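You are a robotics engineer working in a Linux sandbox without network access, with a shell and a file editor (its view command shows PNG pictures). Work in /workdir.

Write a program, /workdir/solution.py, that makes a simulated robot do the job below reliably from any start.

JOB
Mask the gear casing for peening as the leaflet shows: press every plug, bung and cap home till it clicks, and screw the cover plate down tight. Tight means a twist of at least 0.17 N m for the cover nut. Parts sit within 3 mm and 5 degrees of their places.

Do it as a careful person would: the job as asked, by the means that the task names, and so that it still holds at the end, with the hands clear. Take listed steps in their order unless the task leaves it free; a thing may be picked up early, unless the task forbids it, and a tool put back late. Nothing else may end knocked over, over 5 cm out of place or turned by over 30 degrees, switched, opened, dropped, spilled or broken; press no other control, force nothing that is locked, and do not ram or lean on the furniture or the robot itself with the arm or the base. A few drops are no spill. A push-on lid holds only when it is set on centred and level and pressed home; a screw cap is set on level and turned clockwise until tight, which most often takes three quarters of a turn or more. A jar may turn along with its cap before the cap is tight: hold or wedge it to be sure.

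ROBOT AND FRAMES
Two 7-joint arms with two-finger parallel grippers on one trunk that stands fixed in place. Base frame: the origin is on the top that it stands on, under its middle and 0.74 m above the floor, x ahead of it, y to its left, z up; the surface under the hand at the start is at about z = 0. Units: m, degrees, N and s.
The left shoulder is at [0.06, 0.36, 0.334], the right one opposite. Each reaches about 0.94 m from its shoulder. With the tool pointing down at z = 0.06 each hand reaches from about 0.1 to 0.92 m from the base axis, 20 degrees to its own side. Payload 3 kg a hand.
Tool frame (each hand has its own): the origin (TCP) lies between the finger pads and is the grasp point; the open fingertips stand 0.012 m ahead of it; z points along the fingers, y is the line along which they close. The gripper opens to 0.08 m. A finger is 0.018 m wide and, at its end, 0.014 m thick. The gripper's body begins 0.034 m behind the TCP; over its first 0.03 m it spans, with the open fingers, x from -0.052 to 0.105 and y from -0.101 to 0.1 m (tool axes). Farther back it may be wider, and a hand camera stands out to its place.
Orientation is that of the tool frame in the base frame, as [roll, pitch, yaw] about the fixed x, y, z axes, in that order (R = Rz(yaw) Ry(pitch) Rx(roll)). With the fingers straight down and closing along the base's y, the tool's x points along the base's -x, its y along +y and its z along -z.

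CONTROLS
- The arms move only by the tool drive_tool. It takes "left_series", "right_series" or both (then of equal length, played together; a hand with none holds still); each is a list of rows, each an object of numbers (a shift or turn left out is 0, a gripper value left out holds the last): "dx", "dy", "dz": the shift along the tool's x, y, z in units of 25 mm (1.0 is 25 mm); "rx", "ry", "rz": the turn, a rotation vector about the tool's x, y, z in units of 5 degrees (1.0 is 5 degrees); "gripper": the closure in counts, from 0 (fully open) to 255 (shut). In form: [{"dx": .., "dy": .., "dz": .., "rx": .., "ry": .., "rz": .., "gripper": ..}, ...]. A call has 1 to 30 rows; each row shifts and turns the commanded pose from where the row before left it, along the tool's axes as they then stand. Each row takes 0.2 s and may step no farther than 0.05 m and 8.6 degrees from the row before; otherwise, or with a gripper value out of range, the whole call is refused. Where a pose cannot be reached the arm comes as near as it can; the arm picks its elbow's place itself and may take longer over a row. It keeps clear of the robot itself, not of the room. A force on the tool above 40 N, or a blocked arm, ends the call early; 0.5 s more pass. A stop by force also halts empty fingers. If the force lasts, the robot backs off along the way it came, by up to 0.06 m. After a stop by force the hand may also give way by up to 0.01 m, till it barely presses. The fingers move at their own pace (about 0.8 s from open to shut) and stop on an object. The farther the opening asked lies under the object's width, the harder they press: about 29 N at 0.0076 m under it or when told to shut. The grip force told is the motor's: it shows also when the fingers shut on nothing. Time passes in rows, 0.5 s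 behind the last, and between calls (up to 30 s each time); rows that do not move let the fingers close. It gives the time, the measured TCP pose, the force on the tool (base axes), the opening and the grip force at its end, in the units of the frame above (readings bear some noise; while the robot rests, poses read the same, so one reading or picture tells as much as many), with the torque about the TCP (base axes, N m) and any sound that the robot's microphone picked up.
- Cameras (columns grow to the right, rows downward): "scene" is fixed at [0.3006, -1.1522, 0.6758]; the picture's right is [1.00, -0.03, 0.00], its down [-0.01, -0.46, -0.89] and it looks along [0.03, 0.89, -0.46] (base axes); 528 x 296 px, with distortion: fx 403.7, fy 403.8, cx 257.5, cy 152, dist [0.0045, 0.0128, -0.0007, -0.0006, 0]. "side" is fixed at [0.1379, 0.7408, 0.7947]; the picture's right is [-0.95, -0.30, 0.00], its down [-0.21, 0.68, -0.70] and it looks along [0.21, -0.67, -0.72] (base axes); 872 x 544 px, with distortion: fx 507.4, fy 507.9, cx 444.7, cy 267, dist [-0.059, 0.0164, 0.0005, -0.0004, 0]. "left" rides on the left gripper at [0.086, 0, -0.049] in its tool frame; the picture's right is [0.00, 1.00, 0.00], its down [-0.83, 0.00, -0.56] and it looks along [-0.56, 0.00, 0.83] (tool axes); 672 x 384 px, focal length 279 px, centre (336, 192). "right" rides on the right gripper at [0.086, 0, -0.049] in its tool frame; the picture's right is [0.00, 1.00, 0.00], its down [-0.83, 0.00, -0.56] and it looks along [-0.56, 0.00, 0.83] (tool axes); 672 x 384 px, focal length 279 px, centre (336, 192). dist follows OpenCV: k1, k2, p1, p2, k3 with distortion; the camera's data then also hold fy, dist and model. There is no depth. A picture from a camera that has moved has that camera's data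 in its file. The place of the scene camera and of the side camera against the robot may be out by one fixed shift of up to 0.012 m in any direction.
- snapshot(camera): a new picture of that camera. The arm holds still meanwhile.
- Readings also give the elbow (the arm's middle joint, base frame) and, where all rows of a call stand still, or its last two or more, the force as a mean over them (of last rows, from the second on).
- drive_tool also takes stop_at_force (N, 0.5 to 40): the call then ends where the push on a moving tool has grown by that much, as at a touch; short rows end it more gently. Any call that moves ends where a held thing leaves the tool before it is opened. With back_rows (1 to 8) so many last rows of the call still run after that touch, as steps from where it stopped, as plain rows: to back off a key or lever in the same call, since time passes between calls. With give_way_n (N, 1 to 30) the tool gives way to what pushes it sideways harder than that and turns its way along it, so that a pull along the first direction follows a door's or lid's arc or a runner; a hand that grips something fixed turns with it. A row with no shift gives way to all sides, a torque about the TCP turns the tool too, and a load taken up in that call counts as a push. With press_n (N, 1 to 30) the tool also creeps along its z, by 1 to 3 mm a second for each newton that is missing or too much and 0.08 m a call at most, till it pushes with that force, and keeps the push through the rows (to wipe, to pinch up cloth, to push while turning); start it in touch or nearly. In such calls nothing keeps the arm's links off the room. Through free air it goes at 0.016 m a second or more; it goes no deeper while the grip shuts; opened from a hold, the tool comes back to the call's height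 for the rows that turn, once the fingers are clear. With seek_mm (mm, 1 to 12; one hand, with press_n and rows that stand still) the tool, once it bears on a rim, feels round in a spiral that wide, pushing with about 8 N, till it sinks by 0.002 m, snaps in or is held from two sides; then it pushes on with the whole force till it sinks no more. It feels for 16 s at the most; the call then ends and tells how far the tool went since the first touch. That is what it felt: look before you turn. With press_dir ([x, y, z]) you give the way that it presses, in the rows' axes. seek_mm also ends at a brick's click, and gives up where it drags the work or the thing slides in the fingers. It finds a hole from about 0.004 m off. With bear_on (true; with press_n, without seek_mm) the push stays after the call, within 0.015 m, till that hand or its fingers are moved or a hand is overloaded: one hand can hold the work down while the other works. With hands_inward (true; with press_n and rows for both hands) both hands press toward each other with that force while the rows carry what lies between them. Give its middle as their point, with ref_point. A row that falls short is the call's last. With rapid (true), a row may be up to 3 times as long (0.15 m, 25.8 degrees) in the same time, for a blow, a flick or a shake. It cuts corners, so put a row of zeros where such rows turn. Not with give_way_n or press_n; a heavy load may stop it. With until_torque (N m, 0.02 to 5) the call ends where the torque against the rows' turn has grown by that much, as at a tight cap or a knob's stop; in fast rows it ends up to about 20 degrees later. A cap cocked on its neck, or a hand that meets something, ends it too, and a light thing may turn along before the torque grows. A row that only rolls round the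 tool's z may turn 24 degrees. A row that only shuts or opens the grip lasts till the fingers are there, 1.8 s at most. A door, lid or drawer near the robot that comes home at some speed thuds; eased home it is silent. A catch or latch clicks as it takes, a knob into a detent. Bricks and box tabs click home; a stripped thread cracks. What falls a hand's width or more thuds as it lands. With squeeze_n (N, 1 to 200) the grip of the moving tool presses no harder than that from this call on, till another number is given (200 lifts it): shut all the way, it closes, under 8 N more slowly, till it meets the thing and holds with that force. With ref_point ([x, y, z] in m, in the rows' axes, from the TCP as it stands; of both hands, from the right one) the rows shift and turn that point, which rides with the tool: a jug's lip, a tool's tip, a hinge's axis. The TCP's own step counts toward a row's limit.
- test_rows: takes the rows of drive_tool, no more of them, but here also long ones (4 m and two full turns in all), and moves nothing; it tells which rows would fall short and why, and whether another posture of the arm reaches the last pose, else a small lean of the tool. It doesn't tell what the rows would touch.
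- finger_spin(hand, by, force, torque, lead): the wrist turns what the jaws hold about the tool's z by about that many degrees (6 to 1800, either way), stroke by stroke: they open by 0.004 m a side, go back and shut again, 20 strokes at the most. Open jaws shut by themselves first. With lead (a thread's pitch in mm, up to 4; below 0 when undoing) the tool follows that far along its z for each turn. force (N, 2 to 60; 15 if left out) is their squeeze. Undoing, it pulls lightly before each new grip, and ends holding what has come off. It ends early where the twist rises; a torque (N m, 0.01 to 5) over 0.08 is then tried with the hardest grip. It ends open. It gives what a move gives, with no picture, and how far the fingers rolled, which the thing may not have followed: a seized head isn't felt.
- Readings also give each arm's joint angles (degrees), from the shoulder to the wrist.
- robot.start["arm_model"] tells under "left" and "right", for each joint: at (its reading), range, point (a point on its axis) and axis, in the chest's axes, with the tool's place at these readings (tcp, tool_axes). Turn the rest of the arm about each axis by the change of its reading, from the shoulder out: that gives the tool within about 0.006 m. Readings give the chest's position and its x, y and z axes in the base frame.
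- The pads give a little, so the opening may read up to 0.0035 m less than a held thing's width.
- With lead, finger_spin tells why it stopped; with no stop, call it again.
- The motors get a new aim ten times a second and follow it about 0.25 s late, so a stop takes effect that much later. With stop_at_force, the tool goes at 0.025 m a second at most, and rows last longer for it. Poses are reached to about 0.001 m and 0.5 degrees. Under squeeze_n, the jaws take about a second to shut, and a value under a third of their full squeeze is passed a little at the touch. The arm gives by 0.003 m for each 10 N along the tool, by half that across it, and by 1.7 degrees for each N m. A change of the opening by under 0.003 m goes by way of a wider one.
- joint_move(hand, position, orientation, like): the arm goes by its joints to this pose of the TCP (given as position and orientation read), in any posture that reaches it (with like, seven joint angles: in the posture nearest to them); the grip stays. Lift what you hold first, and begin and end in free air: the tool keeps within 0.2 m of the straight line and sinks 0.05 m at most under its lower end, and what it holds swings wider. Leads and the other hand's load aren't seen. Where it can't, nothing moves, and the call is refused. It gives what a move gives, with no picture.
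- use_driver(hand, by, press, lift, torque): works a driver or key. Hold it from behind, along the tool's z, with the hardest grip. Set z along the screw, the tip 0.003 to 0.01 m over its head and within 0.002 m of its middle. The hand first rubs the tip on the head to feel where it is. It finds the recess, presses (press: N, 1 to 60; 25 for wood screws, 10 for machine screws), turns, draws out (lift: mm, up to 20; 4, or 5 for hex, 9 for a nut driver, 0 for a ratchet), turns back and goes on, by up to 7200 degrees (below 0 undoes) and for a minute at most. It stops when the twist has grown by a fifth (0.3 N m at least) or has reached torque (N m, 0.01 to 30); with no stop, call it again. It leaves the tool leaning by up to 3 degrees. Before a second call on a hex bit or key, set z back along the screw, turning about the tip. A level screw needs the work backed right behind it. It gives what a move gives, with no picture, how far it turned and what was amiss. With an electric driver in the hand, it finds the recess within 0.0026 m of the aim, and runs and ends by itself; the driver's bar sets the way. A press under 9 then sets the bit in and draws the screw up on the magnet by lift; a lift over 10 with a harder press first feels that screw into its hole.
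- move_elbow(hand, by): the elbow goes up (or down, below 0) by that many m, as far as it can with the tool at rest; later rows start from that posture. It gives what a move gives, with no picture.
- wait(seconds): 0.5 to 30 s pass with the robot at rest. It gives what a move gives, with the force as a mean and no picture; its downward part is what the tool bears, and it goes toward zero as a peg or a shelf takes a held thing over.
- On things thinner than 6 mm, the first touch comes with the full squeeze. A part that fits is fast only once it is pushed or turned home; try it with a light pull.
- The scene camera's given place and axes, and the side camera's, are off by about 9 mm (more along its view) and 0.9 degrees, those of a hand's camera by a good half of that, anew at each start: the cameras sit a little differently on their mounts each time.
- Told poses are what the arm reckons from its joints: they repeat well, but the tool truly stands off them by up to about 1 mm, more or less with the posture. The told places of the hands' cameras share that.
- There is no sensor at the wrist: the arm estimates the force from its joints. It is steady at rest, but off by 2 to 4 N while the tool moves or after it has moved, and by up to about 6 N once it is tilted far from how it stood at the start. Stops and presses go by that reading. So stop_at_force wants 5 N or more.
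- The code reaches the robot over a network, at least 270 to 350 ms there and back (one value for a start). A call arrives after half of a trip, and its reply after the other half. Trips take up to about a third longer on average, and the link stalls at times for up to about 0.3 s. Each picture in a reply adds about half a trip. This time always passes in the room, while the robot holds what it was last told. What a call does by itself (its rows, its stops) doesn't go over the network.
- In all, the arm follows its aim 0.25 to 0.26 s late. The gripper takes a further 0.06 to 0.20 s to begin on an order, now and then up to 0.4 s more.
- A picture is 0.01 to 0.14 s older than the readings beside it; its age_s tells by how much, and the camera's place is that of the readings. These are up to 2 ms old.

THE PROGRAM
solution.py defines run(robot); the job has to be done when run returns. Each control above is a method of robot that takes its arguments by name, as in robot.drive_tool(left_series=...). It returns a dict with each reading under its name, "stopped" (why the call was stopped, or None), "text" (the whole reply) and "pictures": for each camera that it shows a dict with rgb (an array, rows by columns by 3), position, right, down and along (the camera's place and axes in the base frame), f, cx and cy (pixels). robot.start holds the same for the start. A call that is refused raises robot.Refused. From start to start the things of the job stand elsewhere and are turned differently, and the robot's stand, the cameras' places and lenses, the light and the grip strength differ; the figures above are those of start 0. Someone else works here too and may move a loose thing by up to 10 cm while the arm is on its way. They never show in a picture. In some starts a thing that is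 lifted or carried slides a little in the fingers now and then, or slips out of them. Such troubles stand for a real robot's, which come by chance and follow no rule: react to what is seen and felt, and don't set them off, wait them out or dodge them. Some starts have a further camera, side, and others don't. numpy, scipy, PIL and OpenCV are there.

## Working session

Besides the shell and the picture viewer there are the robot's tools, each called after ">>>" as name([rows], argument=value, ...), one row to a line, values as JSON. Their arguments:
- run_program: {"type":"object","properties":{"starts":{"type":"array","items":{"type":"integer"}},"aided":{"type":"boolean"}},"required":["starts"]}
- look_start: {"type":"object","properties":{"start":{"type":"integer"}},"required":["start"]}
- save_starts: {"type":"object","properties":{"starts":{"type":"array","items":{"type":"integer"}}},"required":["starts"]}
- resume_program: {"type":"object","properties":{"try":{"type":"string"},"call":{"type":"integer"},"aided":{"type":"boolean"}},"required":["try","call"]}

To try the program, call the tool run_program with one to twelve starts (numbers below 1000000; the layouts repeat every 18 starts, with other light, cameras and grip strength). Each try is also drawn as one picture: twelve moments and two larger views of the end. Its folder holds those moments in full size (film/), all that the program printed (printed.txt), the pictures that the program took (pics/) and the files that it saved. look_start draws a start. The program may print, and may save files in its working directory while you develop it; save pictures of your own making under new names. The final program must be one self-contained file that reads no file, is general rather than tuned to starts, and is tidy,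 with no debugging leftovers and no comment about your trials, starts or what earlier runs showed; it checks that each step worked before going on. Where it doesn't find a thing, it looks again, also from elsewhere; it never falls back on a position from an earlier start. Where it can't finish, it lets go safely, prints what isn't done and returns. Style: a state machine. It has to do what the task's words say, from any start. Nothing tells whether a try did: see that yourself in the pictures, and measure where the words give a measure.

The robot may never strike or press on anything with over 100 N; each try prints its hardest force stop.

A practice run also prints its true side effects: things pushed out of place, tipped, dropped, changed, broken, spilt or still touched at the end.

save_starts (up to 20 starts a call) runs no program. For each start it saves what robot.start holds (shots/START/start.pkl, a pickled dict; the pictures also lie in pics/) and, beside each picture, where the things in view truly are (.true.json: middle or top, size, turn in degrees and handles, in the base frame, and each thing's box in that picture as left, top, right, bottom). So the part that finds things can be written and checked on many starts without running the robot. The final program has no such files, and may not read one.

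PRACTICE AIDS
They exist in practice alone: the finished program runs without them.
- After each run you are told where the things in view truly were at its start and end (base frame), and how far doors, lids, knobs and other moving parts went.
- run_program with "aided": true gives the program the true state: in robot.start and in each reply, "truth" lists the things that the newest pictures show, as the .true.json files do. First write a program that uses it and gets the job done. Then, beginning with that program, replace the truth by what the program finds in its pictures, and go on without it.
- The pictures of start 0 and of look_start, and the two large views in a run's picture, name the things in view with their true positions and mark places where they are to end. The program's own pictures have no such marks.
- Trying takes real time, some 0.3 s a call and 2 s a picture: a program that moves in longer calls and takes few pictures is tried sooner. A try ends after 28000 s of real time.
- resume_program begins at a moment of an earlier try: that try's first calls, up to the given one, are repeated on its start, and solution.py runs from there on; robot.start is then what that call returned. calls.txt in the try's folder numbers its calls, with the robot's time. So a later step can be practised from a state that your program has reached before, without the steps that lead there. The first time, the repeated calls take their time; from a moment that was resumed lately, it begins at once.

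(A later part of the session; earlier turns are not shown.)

```bash
cd /workdir; cat src/f_room.py
```

```text
# ------------------------------------------------------------------- room

FINE_SHAPE = (2 * BENCH_SHAPE[0], 2 * BENCH_SHAPE[1])   # height maps have cells of 1 mm
CLUTTER_HEIGHT, WALL_HEIGHT = 0.17, 0.9
PLATE_SPREAD = (8, 8, 0.15, 0.1, 0.1, 5)


def cells_of(points, origin=BENCH[0], shape=FINE_SHAPE):
    cells = np.rint((points[..., :2] - origin) / MM).astype(int)
    return np.clip(cells[..., 0], 0, shape[0] - 1), np.clip(cells[..., 1], 0, shape[1] - 1)


def stamp(heights, pose, shape):
    """Raises a height map to the blocks of a shape."""
    for outline, top in shape:
        mask = np.zeros(FINE_SHAPE, np.uint8)
        corners = (pose.place(outline)[:, :2] - BENCH[0]) / MM
        cv2.fillConvexPoly(mask, np.rint(corners[:, ::-1] * 16).astype(np.int32), 1, shift=4)
        np.maximum(heights, top, out=heights, where=mask > 0)


def rim_of(outline, count=40):
    """Points along a convex outline, and the ways outward."""
    sides = np.roll(outline, -1, 0) - outline
    points = outline[:, None] + sides[:, None] * np.linspace(0.04, 0.96, count)[:, None]
    return points.reshape(-1, 3), np.repeat(unit(np.cross(sides, UP)), count, axis=0)


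def find_outline(mat, points, ways, yaws):
    """The pose of an outline with mat outside it and none inside, or None."""
    pose, score = search([mat], contrast_pattern(points, ways, 4 * MM, 4 * MM), yaws)
    spots, weights = contrast_pattern(points, ways, 2 * MM, 2 * MM)
    smooth = cv2.GaussianBlur(mat, (0, 0), 1.0)

    def moved(change):
        return pose.then(flat_pose(change[0] * MM, change[1] * MM, change[2] / 2))

    def misfit(change):
        cells = (moved(change).place(spots)[:, :2] - BENCH[0]) / CELL
        return -weights @ map_coordinates(smooth, cells.T, order=1)

    best = minimize(misfit, np.zeros(3), method="Nelder-Mead", options={"initial_simplex": 2 * np.eye(4, 3)})
    return moved(best.x) if score > 0.5 else None


class Room:
    """What is known of the bench: the furniture as height maps, and the parts."""

    def __init__(self):
        self.seats = make_seats()
        self.casing, self.surveyed = None, False
        self.loose, self.fitted = [], []
        # The top of all that isn't a part; till the bench is mapped, its back counts as tall.
        ahead = BENCH[0, 0] + np.indices(FINE_SHAPE, np.float32)[0] * MM
        self.ground = np.where(ahead > 0.67, np.float32(WALL_HEIGHT), np.clip(1.75 * (ahead - 0.46), 0.09, 0.28))
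        self.floor = self.ground                         # the same without rims, rings and studs
        self.barred = np.zeros(FINE_SHAPE, bool)         # where no part can rest

    def furnish(self, views):
        """Maps the casing, tray, rack, leaflet, clutter and wall; tells if the leaflet was found."""
        shown = np.max([view.from_above(view.clear, 9 * MM) for view in views], axis=0) > 0.99
        mat = np.max([view.from_above(view.mat * view.clear, 9 * MM) for view in views], axis=0)
        self.ground = np.zeros(FINE_SHAPE, np.float32)
        stamp(self.ground, self.casing, CASING_SHAPE)

        def unclaimed():
            return np.where(shown & (self.ground[::2, ::2] == 0), mat, np.float32(0.5))

        tray = find_outline(unclaimed(), *rim_of(TRAY_SHAPE[0][0]), range(-90, 90, 3))
        if tray:
            stamp(self.ground, tray, TRAY_SHAPE)
        rack = find_outline(unclaimed(), *rim_of(RACK_SHAPE[0][0]), range(-45, 45, 3))
        if rack:
            stamp(self.ground, self._turned_rack(views, rack), RACK_SHAPE)
        points, ways = rim_of(block(15, 210, 0, 15)[0], 60)
        front = (ways[:, 0] < 0.5) & ((ways[:, 0] < -0.5) | (np.arange(len(ways)) % 3 == 0))
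        stand = find_outline(unclaimed(), points[front], ways[front], range(-30, 30, 2))
        tall = np.zeros(FINE_SHAPE, np.float32)
        if stand:
            stamp(tall, stand, STAND_SHAPE)
        self._add_clutter(tall, mat > 0.5)
        self.barred = tall > 0
        self.barred[:, np.repeat((mat > 0.5).sum(0) < 25, 2)] = True
        self.ground = np.maximum(self.ground, tall)
        self.floor = cv2.morphologyEx(self.ground, cv2.MORPH_OPEN, np.ones((27, 27), np.uint8))
        return stand is not None

    @staticmethod
    def _turned_rack(views, rack):
        """The rack's pose, turned by quarters so that its sockets lie where they show."""
        rims = [rim_of(outline, 1) for outline, _ in RACK_SHAPE[1:]]
        pattern = contrast_pattern(*map(np.vstack, zip(*rims)), 6 * MM, -2 * MM)
        turned, _ = search([shade_map(view, 22 * MM) for view in views if view.shows(rack.p[None])[0]], pattern,
                           heading(rack.R[:, 0]) + np.arange(0, 360, 90), within(rack.p, 5 * MM))
        return Pose(rack.p, turned.R) if turned else rack

    def _add_clutter(self, tall, mat):
        """Whatever hides the mat and reaches back to the wall is taken to be tall."""
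        rows, columns = (np.nonzero(mat.sum(axis) > 25)[0] for axis in (1, 0))
        unknown = ~mat & ~grown((self.ground + tall)[::2, ::2] > 0, 3)
        unknown[:round((self.casing.p[0] - BENCH[0, 0]) / CELL)] = False
        unknown[:, :columns[0] + 4] = unknown[:, columns[-1] - 4:] = False
        _, labels = cv2.connectedComponents(grown(grown(unknown, -10), 10).view(np.uint8))
        clutter = (labels > 0) & np.isin(labels, labels[rows[-1] - 12:])
        tall[np.repeat(np.repeat(clutter, 2, 0), 2, 1) & (tall == 0)] = CLUTTER_HEIGHT
        tall[2 * rows[-1]:] = WALL_HEIGHT

    def heights(self, without=None):
        """The height map with the parts on it."""
        heights = self.ground.copy()
        for part in self.loose + self.fitted:
            if part is not without:
                skin = part.skin()
                np.maximum.at(heights, cells_of(skin), skin[:, 2])
        return heights

    def seat_pose(self, seat):
        """The pose of a part's middle when it is home there."""
        return self.casing.then(flat_pose(*seat.at[:2], 90 * (seat.kind is PLATE),
                                          seat.at[2] + seat.kind.length / 2))

    def part_on(self, seat):
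        middle = self.seat_pose(seat).p
        return min(self.fitted, key=lambda part: np.linalg.norm(part.pose.p - middle))

    def clear(self, seat):
        """Takes note that a seat is empty after all."""
        self.fitted.remove(self.part_on(seat))
        seat.filled = seat.done = False

    # -- round parts in pictures

    def _usable(self, view, pixels, colour, middle, without=None):
        """Which pixels could show a part at that place: nothing hides it, no other part is there."""
        eye = view.pose.p
        back = np.linalg.norm(middle - eye) - np.arange(0, 0.12, 3 * MM)
        points = eye + view.rays(pixels)[:, None] * back[back > 0, None]
        ground = self.ground[cells_of(points)]
        level = min(self.floor[cells_of(middle)], middle[2])
        hidden = (ground + 3 * MM > points[..., 2]) & (ground > level + 6 * MM)
        usable = ~view.blind(colour, pixels) & ~hidden.any(1)
        for part in self.loose + self.fitted:
            if part is not without and part.kind.colour == colour:
                usable &= part.misses(view, pixels) > 3.5 * MM * np.linalg.norm(part.pose.p - eye)
        return usable

    def sight(self, view, kind, middle, spare, without=None):
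        """The rays of a view along the outline of that colour, near a place."""
        pixels = view.cover(kind.colour)[1]
        off = np.cross(view.rays(pixels), middle - view.pose.p)
        pixels = pixels[np.linalg.norm(off, axis=1) < np.hypot(kind.radius, kind.length / 2) + spare]
        pixels = pixels[self._usable(view, pixels, kind.colour, middle, without)]
        dark, bore = view.hollow(middle, 10 * MM) if kind is NUT and len(pixels) > 12 else (0, None)
        return Sight.of(view, pixels, middle, bore if dark > 0.62 else None)

    def overlap(self, view, kind, middles, axes, without=None):
        """For poses near each other: the shares of the part's outline that show its colour, that
        don't, and that the colour spills over it."""
        middle = np.median(middles, axis=0)
        centre, depth = view.project(middle)
        radius = (np.hypot(kind.radius, kind.length / 2) + 9 * MM) * view.camera.f / max(depth, 0.02)
        if depth < 0.03 or (abs(centre - view.camera.centre) > view.camera.centre + radius).any():
            return np.zeros((3, len(middles)))
        steps = np.arange(-round(radius), radius, max(1, round(radius / 20)))
        pixels = np.rint(centre) + np.stack(np.meshgrid(steps, steps), -1).reshape(-1, 2)
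        rays = view.rays(pixels)
        miss = misses(kind, middles, axes, np.broadcast_to(view.pose.p, rays.shape), rays)
        usable = self._usable(view, pixels, kind.colour, middle, without)
        share = map_coordinates(view.cover(kind.colour)[0].astype(np.float32), pixels.T[::-1], order=0) > 0.5
        inside, around = miss < 0, (miss >= 0) & (miss < 4 * MM)
        counts = [(inside & share & usable), (inside & ~share & usable), (around & share & usable)]
        return np.sum(counts, axis=2) / np.maximum(inside.sum(1), 1)

    def match(self, views, kind, middles, axes, without=None):
        """How well each pose agrees with the views, from 0 to 1, and how many views' worth shows."""
        hit, lack, spill = sum(self.overlap(view, kind, middles, axes, without) for view in views)
        return hit / (hit + lack + spill + 0.02), hit + lack

    def _resting(self, kind, middles, axes):
        """A prior for fits: the parts rest on the floor under them and keep their tilts."""
        floors, tilts = self.floor[cells_of(middles)], axes[:, 2]
        upright = abs(tilts) > 0.95

        def prior(moved, leaned):
            sunk = (floors + lowest_of(kind, leaned) - moved[..., 2]) / (2 * MM)
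            lean = np.where(upright[:, None], leaned * [1, 1, 0] / 0.06, (leaned - axes) * UP / 0.12)
            return np.concatenate([sunk[..., None], lean], -1)
        return prior

    def _spots(self, view, colour):
        """Pixels amid the patches of a colour that no known part accounts for."""
        mask = view.masks[colour].copy()
        pixels = np.argwhere(mask)[:, ::-1]
        for part in self.loose + self.fitted:
            if part.kind.colour == colour and len(pixels):
                known = pixels[part.misses(view, pixels) < 2 * MM]
                mask[known[:, 1], known[:, 0]] = False
        count, labels, stats, _ = cv2.connectedComponentsWithStats(mask.view(np.uint8))
        for label in np.nonzero(stats[1:count, cv2.CC_STAT_AREA] > 25)[0] + 1:
            patch = np.argwhere(labels == label)[:, ::-1]
            middle = self._landing(view, patch.mean(0), np.array([12 * MM]))
            if middle is None:
                continue
            area = len(patch) * (view.project(middle[0])[1] / view.camera.f) ** 2
            whole = max(2 * kind.radius * kind.length for kind in KINDS if kind.colour == colour)
            if 40 * MM ** 2 < area < 4 * whole:
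                yield patch.mean(0)
                if area > 0.7 * whole:                   # perhaps two parts that touch
                    offsets = patch - patch.mean(0)
                    first = offsets @ np.linalg.svd(offsets, full_matrices=False)[2][0] > 0
                    yield from (patch[first].mean(0), patch[~first].mean(0))

    def _landing(self, view, pixel, heights):
        """Where a pixel's ray comes down to those heights over the floor; None if no part can be there."""
        line = view.pose.p + np.outer(np.arange(0.04, 0.8, MM), view.rays(pixel))
        cells = cells_of(line)
        low = line[:, 2] - self.floor[cells] < heights[:, None]
        steps = low.argmax(1)
        inside = (line[steps, :2] > BENCH[0]) & (line[steps, :2] < BENCH[1])
        return line[steps] if low.any(1).all() and inside.all() and not self.barred[cells][steps].all() else None

    def _candidate(self, views, view, colour, pixel):
        """The part of that colour that best explains the patch at this pixel, or None."""
        best, found = 0.0, None
        for kind in KINDS:
            axes = resting_axes(kind)
            middles = self._landing(view, pixel, lowest_of(kind, axes)) if kind.colour == colour else None
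            if middles is None:
                continue
            sight = Sight.joined([self.sight(each, kind, middles[0], 12 * MM) for each in views])
            sight = sight.only(sight.bores | (np.arange(len(sight.rays)) % (len(sight.rays) // 350 + 1) == 0))
            sight.weights[~sight.bores] *= 2
            middles, axes = fit_round(kind, middles, axes, sight, self._resting(kind, middles, axes))
            scores, _ = self.match(views, kind, middles, axes)
            scores += 0.02 * (axes[:, 2] > 0.95) - sight.doubt(kind, middles, axes)
            if scores.max() > best:
                best, found = scores.max(), Part(kind, pose_along(middles[scores.argmax()], axes[scores.argmax()]))
        return found

    def _add_sights(self, part, views):
        """Adds what these views show of a part, and fits it to the sharpest of all its sights."""
        for view in views:
            sight = self.sight(view, part.kind, part.pose.p, 5 * MM, part)
            near = sight.bores | (abs(sight.misses(part.kind, part.pose.p, part.axis)) < 2 * MM + sight.errors)
            if near.sum() > 12:
                part.sights.append(sight.only(near))
        part.sights = sorted(part.sights, key=lambda sight: sight.errors[0])[:7]
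        if part.sights:
            part.pose = self._refitted(part, Sight.joined(part.sights), (3, 2, 1.5, 1.5, 1.5))
        if part.kind is STUD_CAP:
            self._find_open_end(part, views)

    @staticmethod
    def _find_open_end(cap, views):
        """Turns a cap's pose over if the dark hole shows at the other end."""
        for view in views:
            toward = view.pose.p - cap.pose.p
            facing = cap.axis @ unit(toward)
            end = cap.pose.p + np.sign(facing) * cap.axis * cap.kind.length / 2
            if abs(facing) > 0.3 and view.shows(end[None])[0]:
                cap.proof -= facing * (min(view.hollow(end, 2.4 * MM)[0], 0.4) - 0.2) / (toward @ toward)
        if cap.proof < 0:
            cap.pose, cap.proof = cap.pose.then(Pose(np.zeros(3), turn(0, 180))), -cap.proof

    def _refitted(self, part, sight, slack):
        middles, axes = part.pose.p[None], part.axis[None]
        middles, axes = fit_round(part.kind, middles, axes, sight, self._resting(part.kind, middles, axes), slack)
        return leaned(part.pose, middles[0], axes[0])

    def detect(self, views):
        """Adds the round parts that these views show and that aren't known yet."""
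        candidates = {}
        for least in (0.84, 0.76, 0.62):
            for view, colour in product(views, COLOURS):
                for pixel in list(self._spots(view, colour)):
                    if any(part.kind.colour == colour and part.misses(view, pixel[None])[0] < 0
                           for part in self.loose):
                        continue
                    key = (view, colour, *np.rint(pixel))
                    if key not in candidates:
                        candidates[key] = self._candidate(views, view, colour, pixel)
                    part = candidates[key]
                    if part:
                        score, shown = self.match(views, part.kind, part.pose.p[None], part.axis[None])
                        if score[0] > least and shown[0] > 0.55:
                            self._add_sights(part, views)
                            self.loose.append(part)

    def review(self, view):
        """Checks the loose parts near a new view: refines them, drops those that are gone, adds new ones."""
        for part in [part for part in self.loose if np.linalg.norm(part.pose.p - view.pose.p) < 0.3]:
            if not (self._review_plate if part.kind is PLATE else self._review_round)(part, view):
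                self.loose.remove(part)
        self.detect([view])

    def examine(self, part, views):
        """Reviews close views of a part, and lets a fresh fit to them compete with its known pose."""
        def rating(guess):
            poses = guess.kind, guess.pose.p[None], guess.axis[None]
            sight = Sight.joined([self.sight(view, guess.kind, guess.pose.p, 5 * MM) for view in views])
            return (self.match(views, *poses)[0] - sight.doubt(*poses))[0] + 0.03 * (guess is part)

        for view in views:
            self.review(view)
        if views and part in self.loose and part.kind is not PLATE:
            self.loose.remove(part)
            rivals = [self._candidate(views, view, part.kind.colour, view.project(part.pose.p)[0]) for view in views]
            best = max([part] + [rival for rival in rivals
                                 if rival and np.linalg.norm(rival.pose.p - part.pose.p) < 0.01], key=rating)
            if best is not part:
                best.examined = True
                self._add_sights(best, views)
            self.loose.append(best)

    def _review_round(self, part, view):
        score, shown = self.match([view], part.kind, part.pose.p[None], part.axis[None], part)
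        if shown[0] < 0.5:
            return True
        if score[0] < 0.75:
            sight = self.sight(view, part.kind, part.pose.p, 8 * MM, part)
            pose = self._refitted(part, sight, (16, 12, 8, 6, 4, 3, 2, 2))
            if self.match([view], part.kind, pose.p[None], pose.R[None, :, 2], part)[0][0] < 0.6:
                return False
            if np.linalg.norm(pose.p - part.pose.p) > 4 * MM:
                part.pose, part.sights, part.examined = pose, [], False
        self._add_sights(part, [view])
        return True

    def shows_at(self, view, kind, pose):
        """Whether a view agrees with a part at that pose; one that can't show it does."""
        if kind is PLATE:
            fitted, share = fit_plate([view], pose, [3, 3, 0.3, 0.3, 0.3, 2])
            return (view.shows(pose.place(plate_edges(pose, view.pose.p)[0])).mean() < 0.5
                    or share > 0.4 and np.linalg.norm(fitted.p - pose.p) < 3 * MM)
        own = next((part for part in self.fitted if np.linalg.norm(part.pose.p - pose.p) < 9 * MM), None)
        score, shown = self.match([view], kind, pose.p[None], pose.R[None, :, 2], own)
        return shown[0] < 0.3 or score[0] > 0.6

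    def height_of(self, view, part):
        """The height at which a round part shows that can only move up and down."""
        def prior(middles, axes):
            return np.concatenate([(middles - part.pose.p) / [0.5 * MM, 0.5 * MM, 1], (axes - UP) / 0.02], -1)

        sight = self.sight(view, part.kind, part.pose.p, 8 * MM, part)
        return fit_round(part.kind, part.pose.p[None], UP[None], sight, prior, (30, 20, 12, 8, 4, 3, 2, 2))[0][0, 2]

    def in_hand(self, view, kind, pose):
        """The pose of a held part that is believed to be near that pose, or None if it doesn't show."""
        if kind is PLATE:
            pose, share = fit_plate([view], pose, [0.2, 4, 1, 2, 0.2, 0.2], (6, 4, 2))
            return pose if share > 0.25 else None
        middles, axes, odds = slips_of(pose, view.tool)
        hit, lack, spill = self.overlap(view, kind, middles, axes)
        scores = hit / (hit + lack + 0.02) - 0.3 * spill - odds       # things far behind may have its colour too
        return leaned(pose, middles[scores.argmax()], axes[scores.argmax()]) if scores.max() > 0.5 else None

    # -- the plate

    def detect_plate(self, views):
        """Adds the plate, if these views show it lying on the bench or on the casing."""
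        rim, ways = rim_of(block(*PLATE_HALF[:2] / MM, 0)[0], 20)
        pattern = (np.vstack([rim * 0.3, rim - ways * 5 * MM, rim + ways * 7 * MM]),
                   np.repeat([0.5, 0.5, -0.6], len(rim)) / len(rim))
        floor, best, found = self.floor[::2, ::2], 0.5, None
        free = ~grown(self.barred[::2, ::2], 8)
        for level, allowed in ((2 * MM, free & (floor < 15 * MM)), (62 * MM, free & (floor > 40 * MM))):
            black, shown = (sum(view.from_above(view.clear * mask(view), level + 8 * MM) for view in views)
                            for mask in (View.black, lambda view: 1))
            for _ in range(3):
                pose, score = search([black / np.maximum(shown, 1)], pattern, range(0, 180, 5), allowed)
                if score < 0.5:
                    break
                allowed = allowed & ~within(pose.p, 0.04)
                pose = pose.shifted(UP * (max(level, self.floor[cells_of(pose.p)]) + PLATE_HALF[2]))
                for slide in (0, -9 * MM, 9 * MM):
                    fitted, share = fit_plate(views, pose.shifted(pose.R[:, 1] * slide), PLATE_SPREAD, (5, 4, 3, 2))
                    if share > best:
                        best, found = share, Part(PLATE, fitted, list(views))
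        if found:
            self.loose.append(found)

    @staticmethod
    def _review_plate(plate, view):
        if view.shows(plate.pose.place(plate_edges(plate.pose, view.pose.p)[0])).mean() < 0.6:
            return True
        pose, share = fit_plate([view], plate.pose, [3, 3, 0.15, 0.1, 0.1, 2])
        plate.sights = sorted(plate.sights + [view], key=lambda view: np.linalg.norm(view.pose.p - pose.p))[:6]
        plate.pose, _ = fit_plate(plate.sights, pose, PLATE_SPREAD, (3, 2))
        return share > 0.45
```

```bash
cd /workdir; cat src/c_things.py src/e_shapes.py; cat dev.py; cat t38.py
```

```text
# ----------------------------------------------------- parts and casing

@dataclass(frozen=True, eq=False)
class Kind:
    """A kind of part. Its own frame has z along its axis, from the end that goes in first."""
    name: str
    colour: str
    rings: np.ndarray      # from, to and radius of the cylinders that make it up
    entry: float           # height of its lower end when it first meets its seat
    seated: float          # the same when it is home
    lying: tuple = ()      # tilts at which it may be found lying; it can be laid down at the first

    @property
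    def length(self):
        return self.rings[-1, 1]

    @property
    def radius(self):
        return self.rings[:, 2].max()

    @property
    def handle(self):
        """The cylinder that is gripped."""
        return self.rings[np.argmax(self.rings[:, 1] - self.rings[:, 0])]

    @property
    def width(self):
        return 2 * self.handle[2]


def kind_in_mm(name, colour, rings, entry, seated, lying=()):
    return Kind(name, colour, np.array(rings) * MM, entry * MM, seated * MM, lying)


PLATE_HALF = np.array([23, 51, 5]) * MM
PLATE = kind_in_mm("cover plate", "black", [[0, 10, 23]], 82, 62)
NUT = kind_in_mm("cover nut", "gold", [[0, 3.3, 6], [3.3, 14.8, 12.2]], 82, 72, (90, 26))
SMALL_BUNG = kind_in_mm("small bung", "orange", [[0, 10, 13.5], [10, 13.6, 20], [13.6, 32, 9.1], [32, 33, 8]],
                        62, 52, (57, 120))
LARGE_BUNG = kind_in_mm("large bung", "green", [[0, 10, 19.6], [10, 13.6, 26], [13.6, 32, 9.1], [32, 33, 8]],
                        62, 52, (57, 132))
WIDE_PLUG = kind_in_mm("wide plug", "blue", [[0, 3, 6.1], [3, 10, 7.1], [10, 13.6, 11.5], [13.6, 33, 8]],
                       62, 52, (101, 65))
STUD_CAP = kind_in_mm("stud cap", "gold", [[0, 20.5, 7.5], [20.5, 22, 6]], 74, 56, (90,))
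SMALL_PLUG = kind_in_mm("small plug", "red", [[0, 3, 2.6], [3, 10, 3.7], [10, 13.6, 8], [13.6, 32, 6], [32, 33, 5]],
                        62, 52, (96, 62))

# The leaflet's steps in order, with the places in the casing's frame (mm) and each hole's radius.
LEAFLET = [
    (PLATE, [(0, -92.5)], 0),
    (NUT, [(-34.5, -92.5), (34.5, -92.5)], 0),
    (SMALL_BUNG, [(0, -13)], 14.75),
    (LARGE_BUNG, [(0, 67)], 20.7),
    (WIDE_PLUG, [(-23, 127), (23, 127)], 7.1),
    (STUD_CAP, [(-70.3, -36.4), (70.3, -36.4), (-70.3, 73.4), (70.3, 73.4)], 0),
    (SMALL_PLUG, [(-73, -127), (73, -127), (-74, 21), (74, 21), (-72, 127), (72, 127)], 3.85)]
KINDS = [kind for kind, _, _ in LEAFLET]
HOLE_EDGE_Z, WINDOW_Z = 60.4 * MM, 61.6 * MM
WINDOW_HALF = np.array([21.7, 12.7]) * MM


@dataclass(eq=False)
class Seat:
    """A place on the casing where one part belongs."""
    kind: Kind
    at: np.ndarray
    hole: float
    filled: bool = False
    done: bool = False

    def outline(self):
        """Points on the edge of the dark opening here, and the way outward from each."""
        if self.kind is PLATE:
            ways = np.repeat([[1, 0, 0], [-1, 0, 0], [0, 1, 0], [0, -1, 0]], 6, axis=0)
            along = ways[:, [1, 0, 2]] * np.tile(np.linspace(-0.65, 0.65, 6), 4)[:, None]
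            return (ways + along) * np.r_[WINDOW_HALF, 0] + np.r_[self.at[:2], WINDOW_Z], ways
        count = 0 if not self.hole else 16 if self.hole < 10 * MM else 28
        ways = turn(2, np.arange(count) * 360 / max(count, 1))[:, :, 0]
        return ways * self.hole + np.r_[self.at[:2], HOLE_EDGE_Z], ways


def make_seats():
    return [Seat(kind, np.array([x * MM, y * MM, kind.seated]), hole * MM)
            for kind, places, hole in LEAFLET for x, y in places]


def block(half_x, half_y, top, x=0, y=0):
    """An upright block from sizes in mm, as its outline and the height of its top."""
    corners = np.array([[1, 1, 0], [-1, 1, 0], [-1, -1, 0], [1, -1, 0]]) * [half_x, half_y, 0]
    return (corners + [x, y, 0]) * MM, top * MM


def post(radius, top, x=0, y=0):
    return (turn(2, np.arange(0, 360, 20))[:, :, 0] * radius + [x, y, 0]) * MM, top * MM


def places_of(kind):
    return LEAFLET[KINDS.index(kind)][1]


CASING_SHAPE = (
    [block(109, 164, 10), block(100, 153, 19), block(91, 144, 52), block(51, 22, 62, 0, -92.5),
     block(12, 165, 31), post(22, 62, *places_of(SMALL_BUNG)[0]), post(28, 62, *places_of(LARGE_BUNG)[0])]
    + [post(7, 16, x, y) for x in (-99, 99) for y in (-153, 153)]
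    + [post(3, 82, *place) for place in places_of(NUT)]
    + [post(13, 62, *place) for place in places_of(WIDE_PLUG)]
    + [post(*size, *place) for place in places_of(STUD_CAP) for size in ((9.5, 56), (4, 74))]
    + [post(9.5, 62, *place) for place in places_of(SMALL_PLUG)])
TRAY_SHAPE = ([block(124, 114, 4)] + [block(2.5, 114, 9.5, x, 0) for x in (-122, 122)]
              + [block(124, 2.5, 9.5, 0, y) for y in (-112, 112)])
RACK_SHAPE = ([block(74.5, 71.5, 12)] + [post(8, 22, x, y) for x in (-48.5, -2) for y in (-46, 0, 46)]
              + [post(11.5, 22, 48, y) for y in (-29, 29)])
# What the hand has to keep off of the robot itself: an arm's foot, and the foot of the camera mast.
FOOT_SHAPE = [post(100, 155)]
MAST_SHAPE = [post(53, 56), block(86, 27, 106, -15), post(30, 900, -10)]
# The leaflet leans back from its lower edge, which lies along the y of its frame.
STAND_SHAPE = [block(100 - x / 2, 212, min(12 + 1.75 * x, 275), 100 + x / 2) for x in range(0, 160, 2)]


# ------------------------------------------------ fitting parts to pictures

HELD_SWINGS = np.array([0, -15, 15, -30, 30, -50, 50])


@dataclass
class Sight:
    """Rays that graze a part's outline, with how far each may be off and how much it counts.

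    A ray into the bore of the part's end comes twice, with a normal for each way that it may be off.
    """
    eyes: np.ndarray
    rays: np.ndarray
    normals: np.ndarray
    errors: np.ndarray
    weights: np.ndarray

    @staticmethod
    def of(view, pixels, point, bore=None):
        """Each view's outline counts as eight rays, however many it has."""
        rays = view.rays(pixels[::len(pixels) // 160 + 1])
        normals, weights = np.zeros_like(rays), np.full(len(rays), 8 / max(len(rays), 30))
        if bore is not None:
            ray = view.rays(bore)
            rays, normals, weights = np.vstack([rays, ray, ray]), np.vstack([normals, *across(ray)]), np.r_[weights, 4, 4]
        error = 3.2 * MM * np.linalg.norm(point - view.pose.p)
        return Sight(np.tile(view.pose.p, (len(rays), 1)), rays, normals, np.full(len(rays), error), weights)

    @staticmethod
    def joined(sights):
        return Sight(*(np.concatenate(column) for column in zip(*(vars(s).values() for s in sights))))

    def only(self, chosen):
        return Sight(*(column[chosen] for column in vars(self).values()))

    @property
    def bores(self):
        return self.normals.any(1)

    def misses(self, kind, middles, axes):
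        """By how much each ray is off, for one pose of a round part or many."""
        ends = -np.sign(axes @ self.rays.T) * (axes @ self.normals.T) * kind.length / 2
        return np.where(self.bores, middles @ self.normals.T + ends - (self.eyes * self.normals).sum(1),
                        misses(kind, middles, axes, self.eyes, self.rays))

    def doubt(self, kind, middles, axes):
        """What the rays into the bore take off each pose's score."""
        off = abs(self.misses(kind, middles, axes)[:, self.bores])
        return np.minimum(off / (3 * MM), 1).sum(1) / max(off.shape[1], 2) * 0.25


@dataclass(eq=False)
class Part:
    """A part, by the pose of its middle, and the sights that this pose rests on."""
    kind: Kind
    pose: Pose
    sights: list = field(default_factory=list)
    examined: bool = False   # it was looked at closely from two sides
    proof: float = 0.0       # how surely a cap's open end is where the pose has it

    @property
    def axis(self):
        return self.pose.R[:, 2]

    @property
    def tilt(self):
        return angle_between(self.axis, UP)

    def skin(self):
        return self.pose.place(skin_of(self.kind))

    def misses(self, view, pixels):
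        rays = view.rays(pixels)
        return misses(self.kind, self.pose.p, self.axis, np.broadcast_to(view.pose.p, rays.shape), rays)


def pose_along(middle, axis):
    return Pose(np.array(middle), np.column_stack([*across(axis), axis]))


def box_skin(low, high, spacing):
    """Points on the faces of a box."""
    lines = [np.linspace(a, b, int(np.ceil((b - a) / spacing)) + 1) for a, b in zip(low, high)]
    points = np.stack(np.meshgrid(*lines), -1).reshape(-1, 3)
    return points[((points == low) | (points == high)).any(1)]


@lru_cache
def skin_of(kind):
    """Points on a part's surface, from its middle."""
    if kind is PLATE:
        return box_skin(-PLATE_HALF, PLATE_HALF, MM)
    circles = [(radius, z) for low, high, radius in kind.rings
               for z in np.linspace(low, high, int((high - low) / MM) + 2)]
    circles += [(r, z) for low, high, radius in kind.rings
                for r in np.arange(MM / 2, radius, MM) for z in (low, high)]
    return np.vstack([turn(2, np.linspace(0, 360, int(7 * r / MM) + 2))[:, :, 0] * r
                      + [0, 0, z - kind.length / 2] for r, z in circles])


def lowest_of(kind, axes):
    """How far under its middle a round part reaches."""
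    up = axes[..., 2:]
    ends = np.r_[kind.rings[:, 0], kind.rings[:, 1]] - kind.length / 2
    return (np.tile(kind.rings[:, 2], 2) * np.sqrt(np.maximum(1 - up ** 2, 0)) - ends * up).max(-1)


def misses(kind, middles, axes, eyes, rays):
    """By how much each ray misses a round part, for one pose or many; below 0 where it hits."""
    cos = axes @ rays.T
    sin = np.sqrt(np.maximum(1 - cos ** 2, 1e-10))
    side = abs(axes @ np.cross(rays, eyes).T - np.cross(middles, axes) @ rays.T) / sin + 1e-7
    along = (axes @ eyes.T - (axes * middles).sum(-1, keepdims=True)
             - cos * ((eyes * rays).sum(1) - middles @ rays.T)) / sin
    nearest = np.inf
    for low, high, radius in kind.rings:
        minor = np.maximum(radius * abs(cos), MM)
        straight = np.maximum((high - low) / 2 * sin + radius * abs(cos) - minor, 0)
        beyond = np.maximum(abs(along - (low + high - kind.length) / 2 * sin) - straight, 0) / minor
        size = np.sqrt((side / radius) ** 2 + beyond ** 2)
        slope = np.sqrt((side / radius ** 2) ** 2 + (beyond / minor) ** 2)
        nearest = np.minimum(nearest, size * (size - 1) / slope)
    return nearest


def fit_round(kind, middles, axes, sight, prior, slack=(8, 6, 4, 3, 2, 1.5, 1.5, 1.5, 1.5)):
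    """Moves each of several poses of a round part till its outline lies on the sight's rays.

    The prior gives further misfits for poses; slack is what counts as an outlier in each round.
    """
    for allowed in slack:
        first = unit(np.cross(axes, [0.31, 0.53, 0.79]))
        shifts, leans = np.zeros((2, 6) + axes.shape)
        shifts[1:4] = np.eye(3)[:, None] * MM
        leans[4:] = np.array([first, np.cross(axes, first)]) / 15
        moved = middles + 0.05 * shifts, unit(axes + 0.05 * leans)
        outline = sight.misses(kind, *moved) / sight.errors
        beliefs = prior(*moved)
        weights = np.c_[sight.weights / (1 + (outline[0] / allowed) ** 2) ** 2,
                        1 / (1 + (beliefs[0] / 3) ** 2)]
        misfit = np.concatenate([outline, beliefs], -1)
        slopes = ((misfit[1:] - misfit[0]) / 0.05).transpose(1, 0, 2)
        weighted = slopes * weights[:, None]
        step = -np.linalg.solve(weighted @ slopes.transpose(0, 2, 1) + 0.02 * np.eye(5),
                                weighted @ misfit[0, :, :, None])[..., 0]
        step /= np.maximum(1, abs(step).max(1, keepdims=True) / 5)
        middles = middles + np.einsum("hk,khi->hi", step, shifts[1:])
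        axes = unit(axes + np.einsum("hk,khi->hi", step, leans[1:]))
    return middles, axes


def squared(held, kind):
    """A part's pose in the tool frame once the pads have centred it and, unless they hold it
    by its ends, turned it square to them."""
    held = leaned(held, held.p * [1, 0, 1], unit(held.R[:, 2] * [1, abs(held.R[1, 2]) > 0.85, 1]))
    if kind is PLATE:
        width = np.array([0, np.sign(held.R[1, 0]), 0])
        held.R = np.column_stack([width, np.cross(held.R[:, 2], width), held.R[:, 2]])
    return held


def slips_of(pose, tool):
    """The middles and axes to which a part may have slipped between the pads, and how unlikely each is."""
    down, aside, swing = np.array(list(product(np.arange(-3, 12, 0.5), range(-4, 5, 2), HELD_SWINGS))).T
    sideways = unit(np.cross(tool.R[:, 1], UP))
    slides = (np.outer(aside, sideways) + np.outer(down, np.cross(tool.R[:, 1], sideways))) * MM
    swings = tool.R @ turn(1, swing) @ tool.R.T
    return (swings @ (pose.p - tool.p) + tool.p + slides, swings @ pose.R[:, 2],
            0.007 * abs(down) + 0.04 * abs(aside) + 0.1 * (swing != 0) + 0.001 * abs(swing))


def resting_axes(kind):
    """The ways in which a round part may rest: upright first."""
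    lying = [turn(2, np.arange(0, 360, 45)) @ turn(1, tilt)[:, 2] for tilt in kind.lying]
    return np.vstack([UP, *lying, -UP])


def plate_edges(pose, eye):
    """Points on the plate's outline as it shows from there, and the ways outward."""
    ways = np.repeat([[1, 0, 0], [-1, 0, 0], [0, 1, 0], [0, -1, 0]], 12, axis=0)
    points = (ways + ways[:, [1, 0, 2]] * np.tile(np.linspace(-0.88, 0.88, 12), 4)[:, None]) * PLATE_HALF
    faces_eye = ((pose.local(eye) - points) * ways).sum(1) > 0
    points[:, 2] = np.where(faces_eye, -PLATE_HALF[2], PLATE_HALF[2])
    return points, ways


def fit_plate(views, pose, spread, reaches=(5, 3, 2)):
    """Fits the plate to its edges; spread is how far it may move, in mm and degrees about its axes.

    Gives its pose and the share of its outline that was found there.
    """
    start, values = pose, np.zeros(6)

    def moved(change):
        return start.then(Pose(change[:3] * MM, from_rotvec(np.radians(change[3:]))))

    def misfit(change, seen):
        return np.concatenate([((view.project(moved(change).place(points))[0] - pixels) * normal).sum(1)
                               for view, points, pixels, normal in seen] + [change / spread])

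    for reach in reaches:
        seen, shown = [], 0
        for view in views:
            points, ways = plate_edges(pose, view.pose.p)
            scale = view.camera.f * MM / np.linalg.norm(pose.p - view.pose.p)
            found, pixels, normal = view.edges(pose.place(points), ways @ pose.R.T,
                                               reach * max(scale, 0.8), view.plate_shade)
            seen.append((view, points[found], pixels, normal))
            shown += view.shows(pose.place(points)).sum()
        fit = least_squares(misfit, values, args=(seen,), loss="soft_l1", f_scale=0.5, max_nfev=20)
        values, pose = fit.x, moved(fit.x)
    return pose, (abs(fit.fun[:-6]) < 1.2).sum() / max(shown, 16)
import glob,pickle,json,sys,time
_src=''.join(open(f).read() for f in sorted(glob.glob('/workdir/src/*.py')))
open('/workdir/v/all_src.py','w').write(_src)
exec(compile(_src,'/workdir/v/all_src.py','exec'))
from mont import mont
np.set_printoptions(suppress=True,precision=2,linewidth=170)
def tool_of(d,h): return Pose(np.array(d[h+'_position']),Rotation.from_euler('xyz',d[h+'_orientation'],degrees=True).as_matrix())
import PIL.Image,os
class FakeRobot:
    class Refused(Exception): pass
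    def __init__(s,n): s.start=pickle.load(open(f'/workdir/shots/{n%18}/start.pkl','rb'))
def load(run,cal=True):
    """rig, views (with .rec), casing"""
    d=f'/workdir/runs/{run}';n=int(run.split('start')[1]); robot=FakeRobot(n)
    if os.path.exists(d+'/start.pkl'): robot.start=pickle.load(open(d+'/start.pkl','rb'))
    rig=Rig(robot);V=[];casing=None
    files=sorted(f for f in glob.glob(d+'/pics/*.png') if not os.path.basename(f).startswith('000'))
    recs=pickle.load(open(d+'/views.pkl','rb'))
    assert len(files)==len(recs),(len(files),len(recs))
    if cal and os.path.exists(d+'/cal.pkl'):
        c=pickle.load(open(d+'/cal.pkl','rb'));casing=Pose(*c['casing'])
        for h in HANDS: rig.cameras[h].mount=Pose(*c['mounts'][h])
    class Lazy(list):
        def __getitem__(s,i):
            if isinstance(i,slice): return [s[j] for j in range(len(s))[i]]
            v=list.__getitem__(s,i)
            if isinstance(v,tuple):
                f,r=v; rig.readings.update(r['readings'])
                v=rig.view(r['hand'],dict(r['picture'],rgb=np.array(PIL.Image.open(f).convert('RGB'))));v.rec=r;s[i]=v
            return v
        def __iter__(s): return (s[i] for i in range(len(s)))
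    V=Lazy(zip(files,recs));V.recs=recs
    V.first=[rig.view(h,robot.start['pictures'][h]) for h in HANDS]
    return rig,V,casing
def outline_on(rgb,mask,col=(255,0,255),s=1):
    a=cv2.resize(rgb,None,fx=s,fy=s,interpolation=cv2.INTER_CUBIC) if s!=1 else rgb.copy()
    m=cv2.resize(mask.astype(np.float32),None,fx=s,fy=s,interpolation=cv2.INTER_LINEAR)>0.5
    cs,_=cv2.findContours(m.astype(np.uint8),cv2.RETR_LIST,cv2.CHAIN_APPROX_NONE); cv2.drawContours(a,cs,-1,col,1); return a
def bgr(a): return np.ascontiguousarray(a[...,::-1])
def truth(s):
    T={}
    for f in glob.glob(f'/workdir/shots/{s}/pics/*.true.json'):
        for t in json.load(open(f))['things']: T[(t['name'],tuple(t['centre']))]=t
    return list(T.values())
KIND={k.name:k for k in KINDS}
def rect(v,z,x0,x1,y0,y1,k=2,origin=(0,0),grid=20):
    X,Y=np.meshgrid(np.arange(x0,x1,1/k),np.arange(y0,y1,1/k),indexing='ij')
    px,d=v.project(np.stack([X/1000+origin[0],Y/1000+origin[1],X*0+z/1000],-1))
    a=cv2.remap(bgr(v.rgb),px[...,0].astype(np.float32),px[...,1].astype(np.float32),cv2.INTER_CUBIC)
    for x in range(-1000,1000,grid):
        if x0<=x<x1: a[int((x-x0)*k),::4]=(255,0,255); cv2.putText(a,str(x),(0,int((x-x0)*k)),0,0.35,(0,255,255))
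        if y0<=x<y1: a[::4,int((x-y0)*k)]=(255,0,255); cv2.putText(a,str(x),(int((x-y0)*k),10),0,0.3,(0,255,255))
    return a
def compare(room,s):
    T=truth(s);used=set();out=[]
    for t in T:
        c=[(np.linalg.norm(p.pose.p-t['centre']),i) for i,p in enumerate(room.loose) if p.kind.name==t['name']]
        d,i=min(c) if c else (1,None)
        if d>0.02: out.append(f"MISS {t['name']} {t['centre']} t{t['tilt']}"); continue
        used.add(i);p=room.loose[i];e=(p.pose.p-t['centre'])*1000
        if d>0.0035 or abs(p.tilt-t['tilt'])>6: out.append(f"{t['name']} {t['centre']} e{np.round(e,1)} t{t['tilt']}/{p.tilt:.0f} n{len(p.sights)}")
    for i,p in enumerate(room.loose):
        if i not in used: out.append(f"extra {p.kind.name} {np.round(p.pose.p*1000)} t{p.tilt:.0f} n{len(p.sights)}")
    return out
def hpic(room,h=None):
    h=room.heights() if h is None else h
    return cv2.applyColorMap(np.uint8(np.clip(np.sqrt(np.maximum(h,0)/0.2),0,1)*255),cv2.COLORMAP_TURBO)
SURVEYS={0:'012_start0',**{s:f'017_start{s}' for s in range(1,6)},**{s:f'018_start{s}' for s in range(6,18)}}
def surveyed(s):
    rig,V,casing=load(SURVEYS[s]); vs=V[-14:]
    vs.sort(key=lambda v:v.tool.p[2]>0.25); vs=vs[:6]+V.first+vs[6:]
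    room=Room();room.casing=casing;ok=room.furnish(vs);room.surveyed=True
    room.detect(vs);room.detect_plate(vs)
    return rig,room,vs,ok
from t30 import *
rig,V,casing=load('024_start31')
room=Room(); room.casing=casing; room.ground=np.zeros(FINE_SHAPE,np.float32); room.floor=room.ground
I=[j for j,r in enumerate(V.recs) if r['state']=='carry' and r['part']=='cover nut'][:5]
ims=[];b=Pose(*V.recs[I[0]]['before'])
for i in I:
    v=V[i]; v.robot=[]; f=room.in_hand(v,NUT,v.tool.then(b)); h=v.tool.inverse().then(f); print(h.p*1000,np.degrees(np.arctan2(h.R[0,2],-h.R[2,2])))
    ims.append(np.vstack([draw(v,NUT,v.tool.then(b),2),draw(v,NUT,f,2)]))
cv2.imwrite('v/a.png',np.hstack(ims))
```

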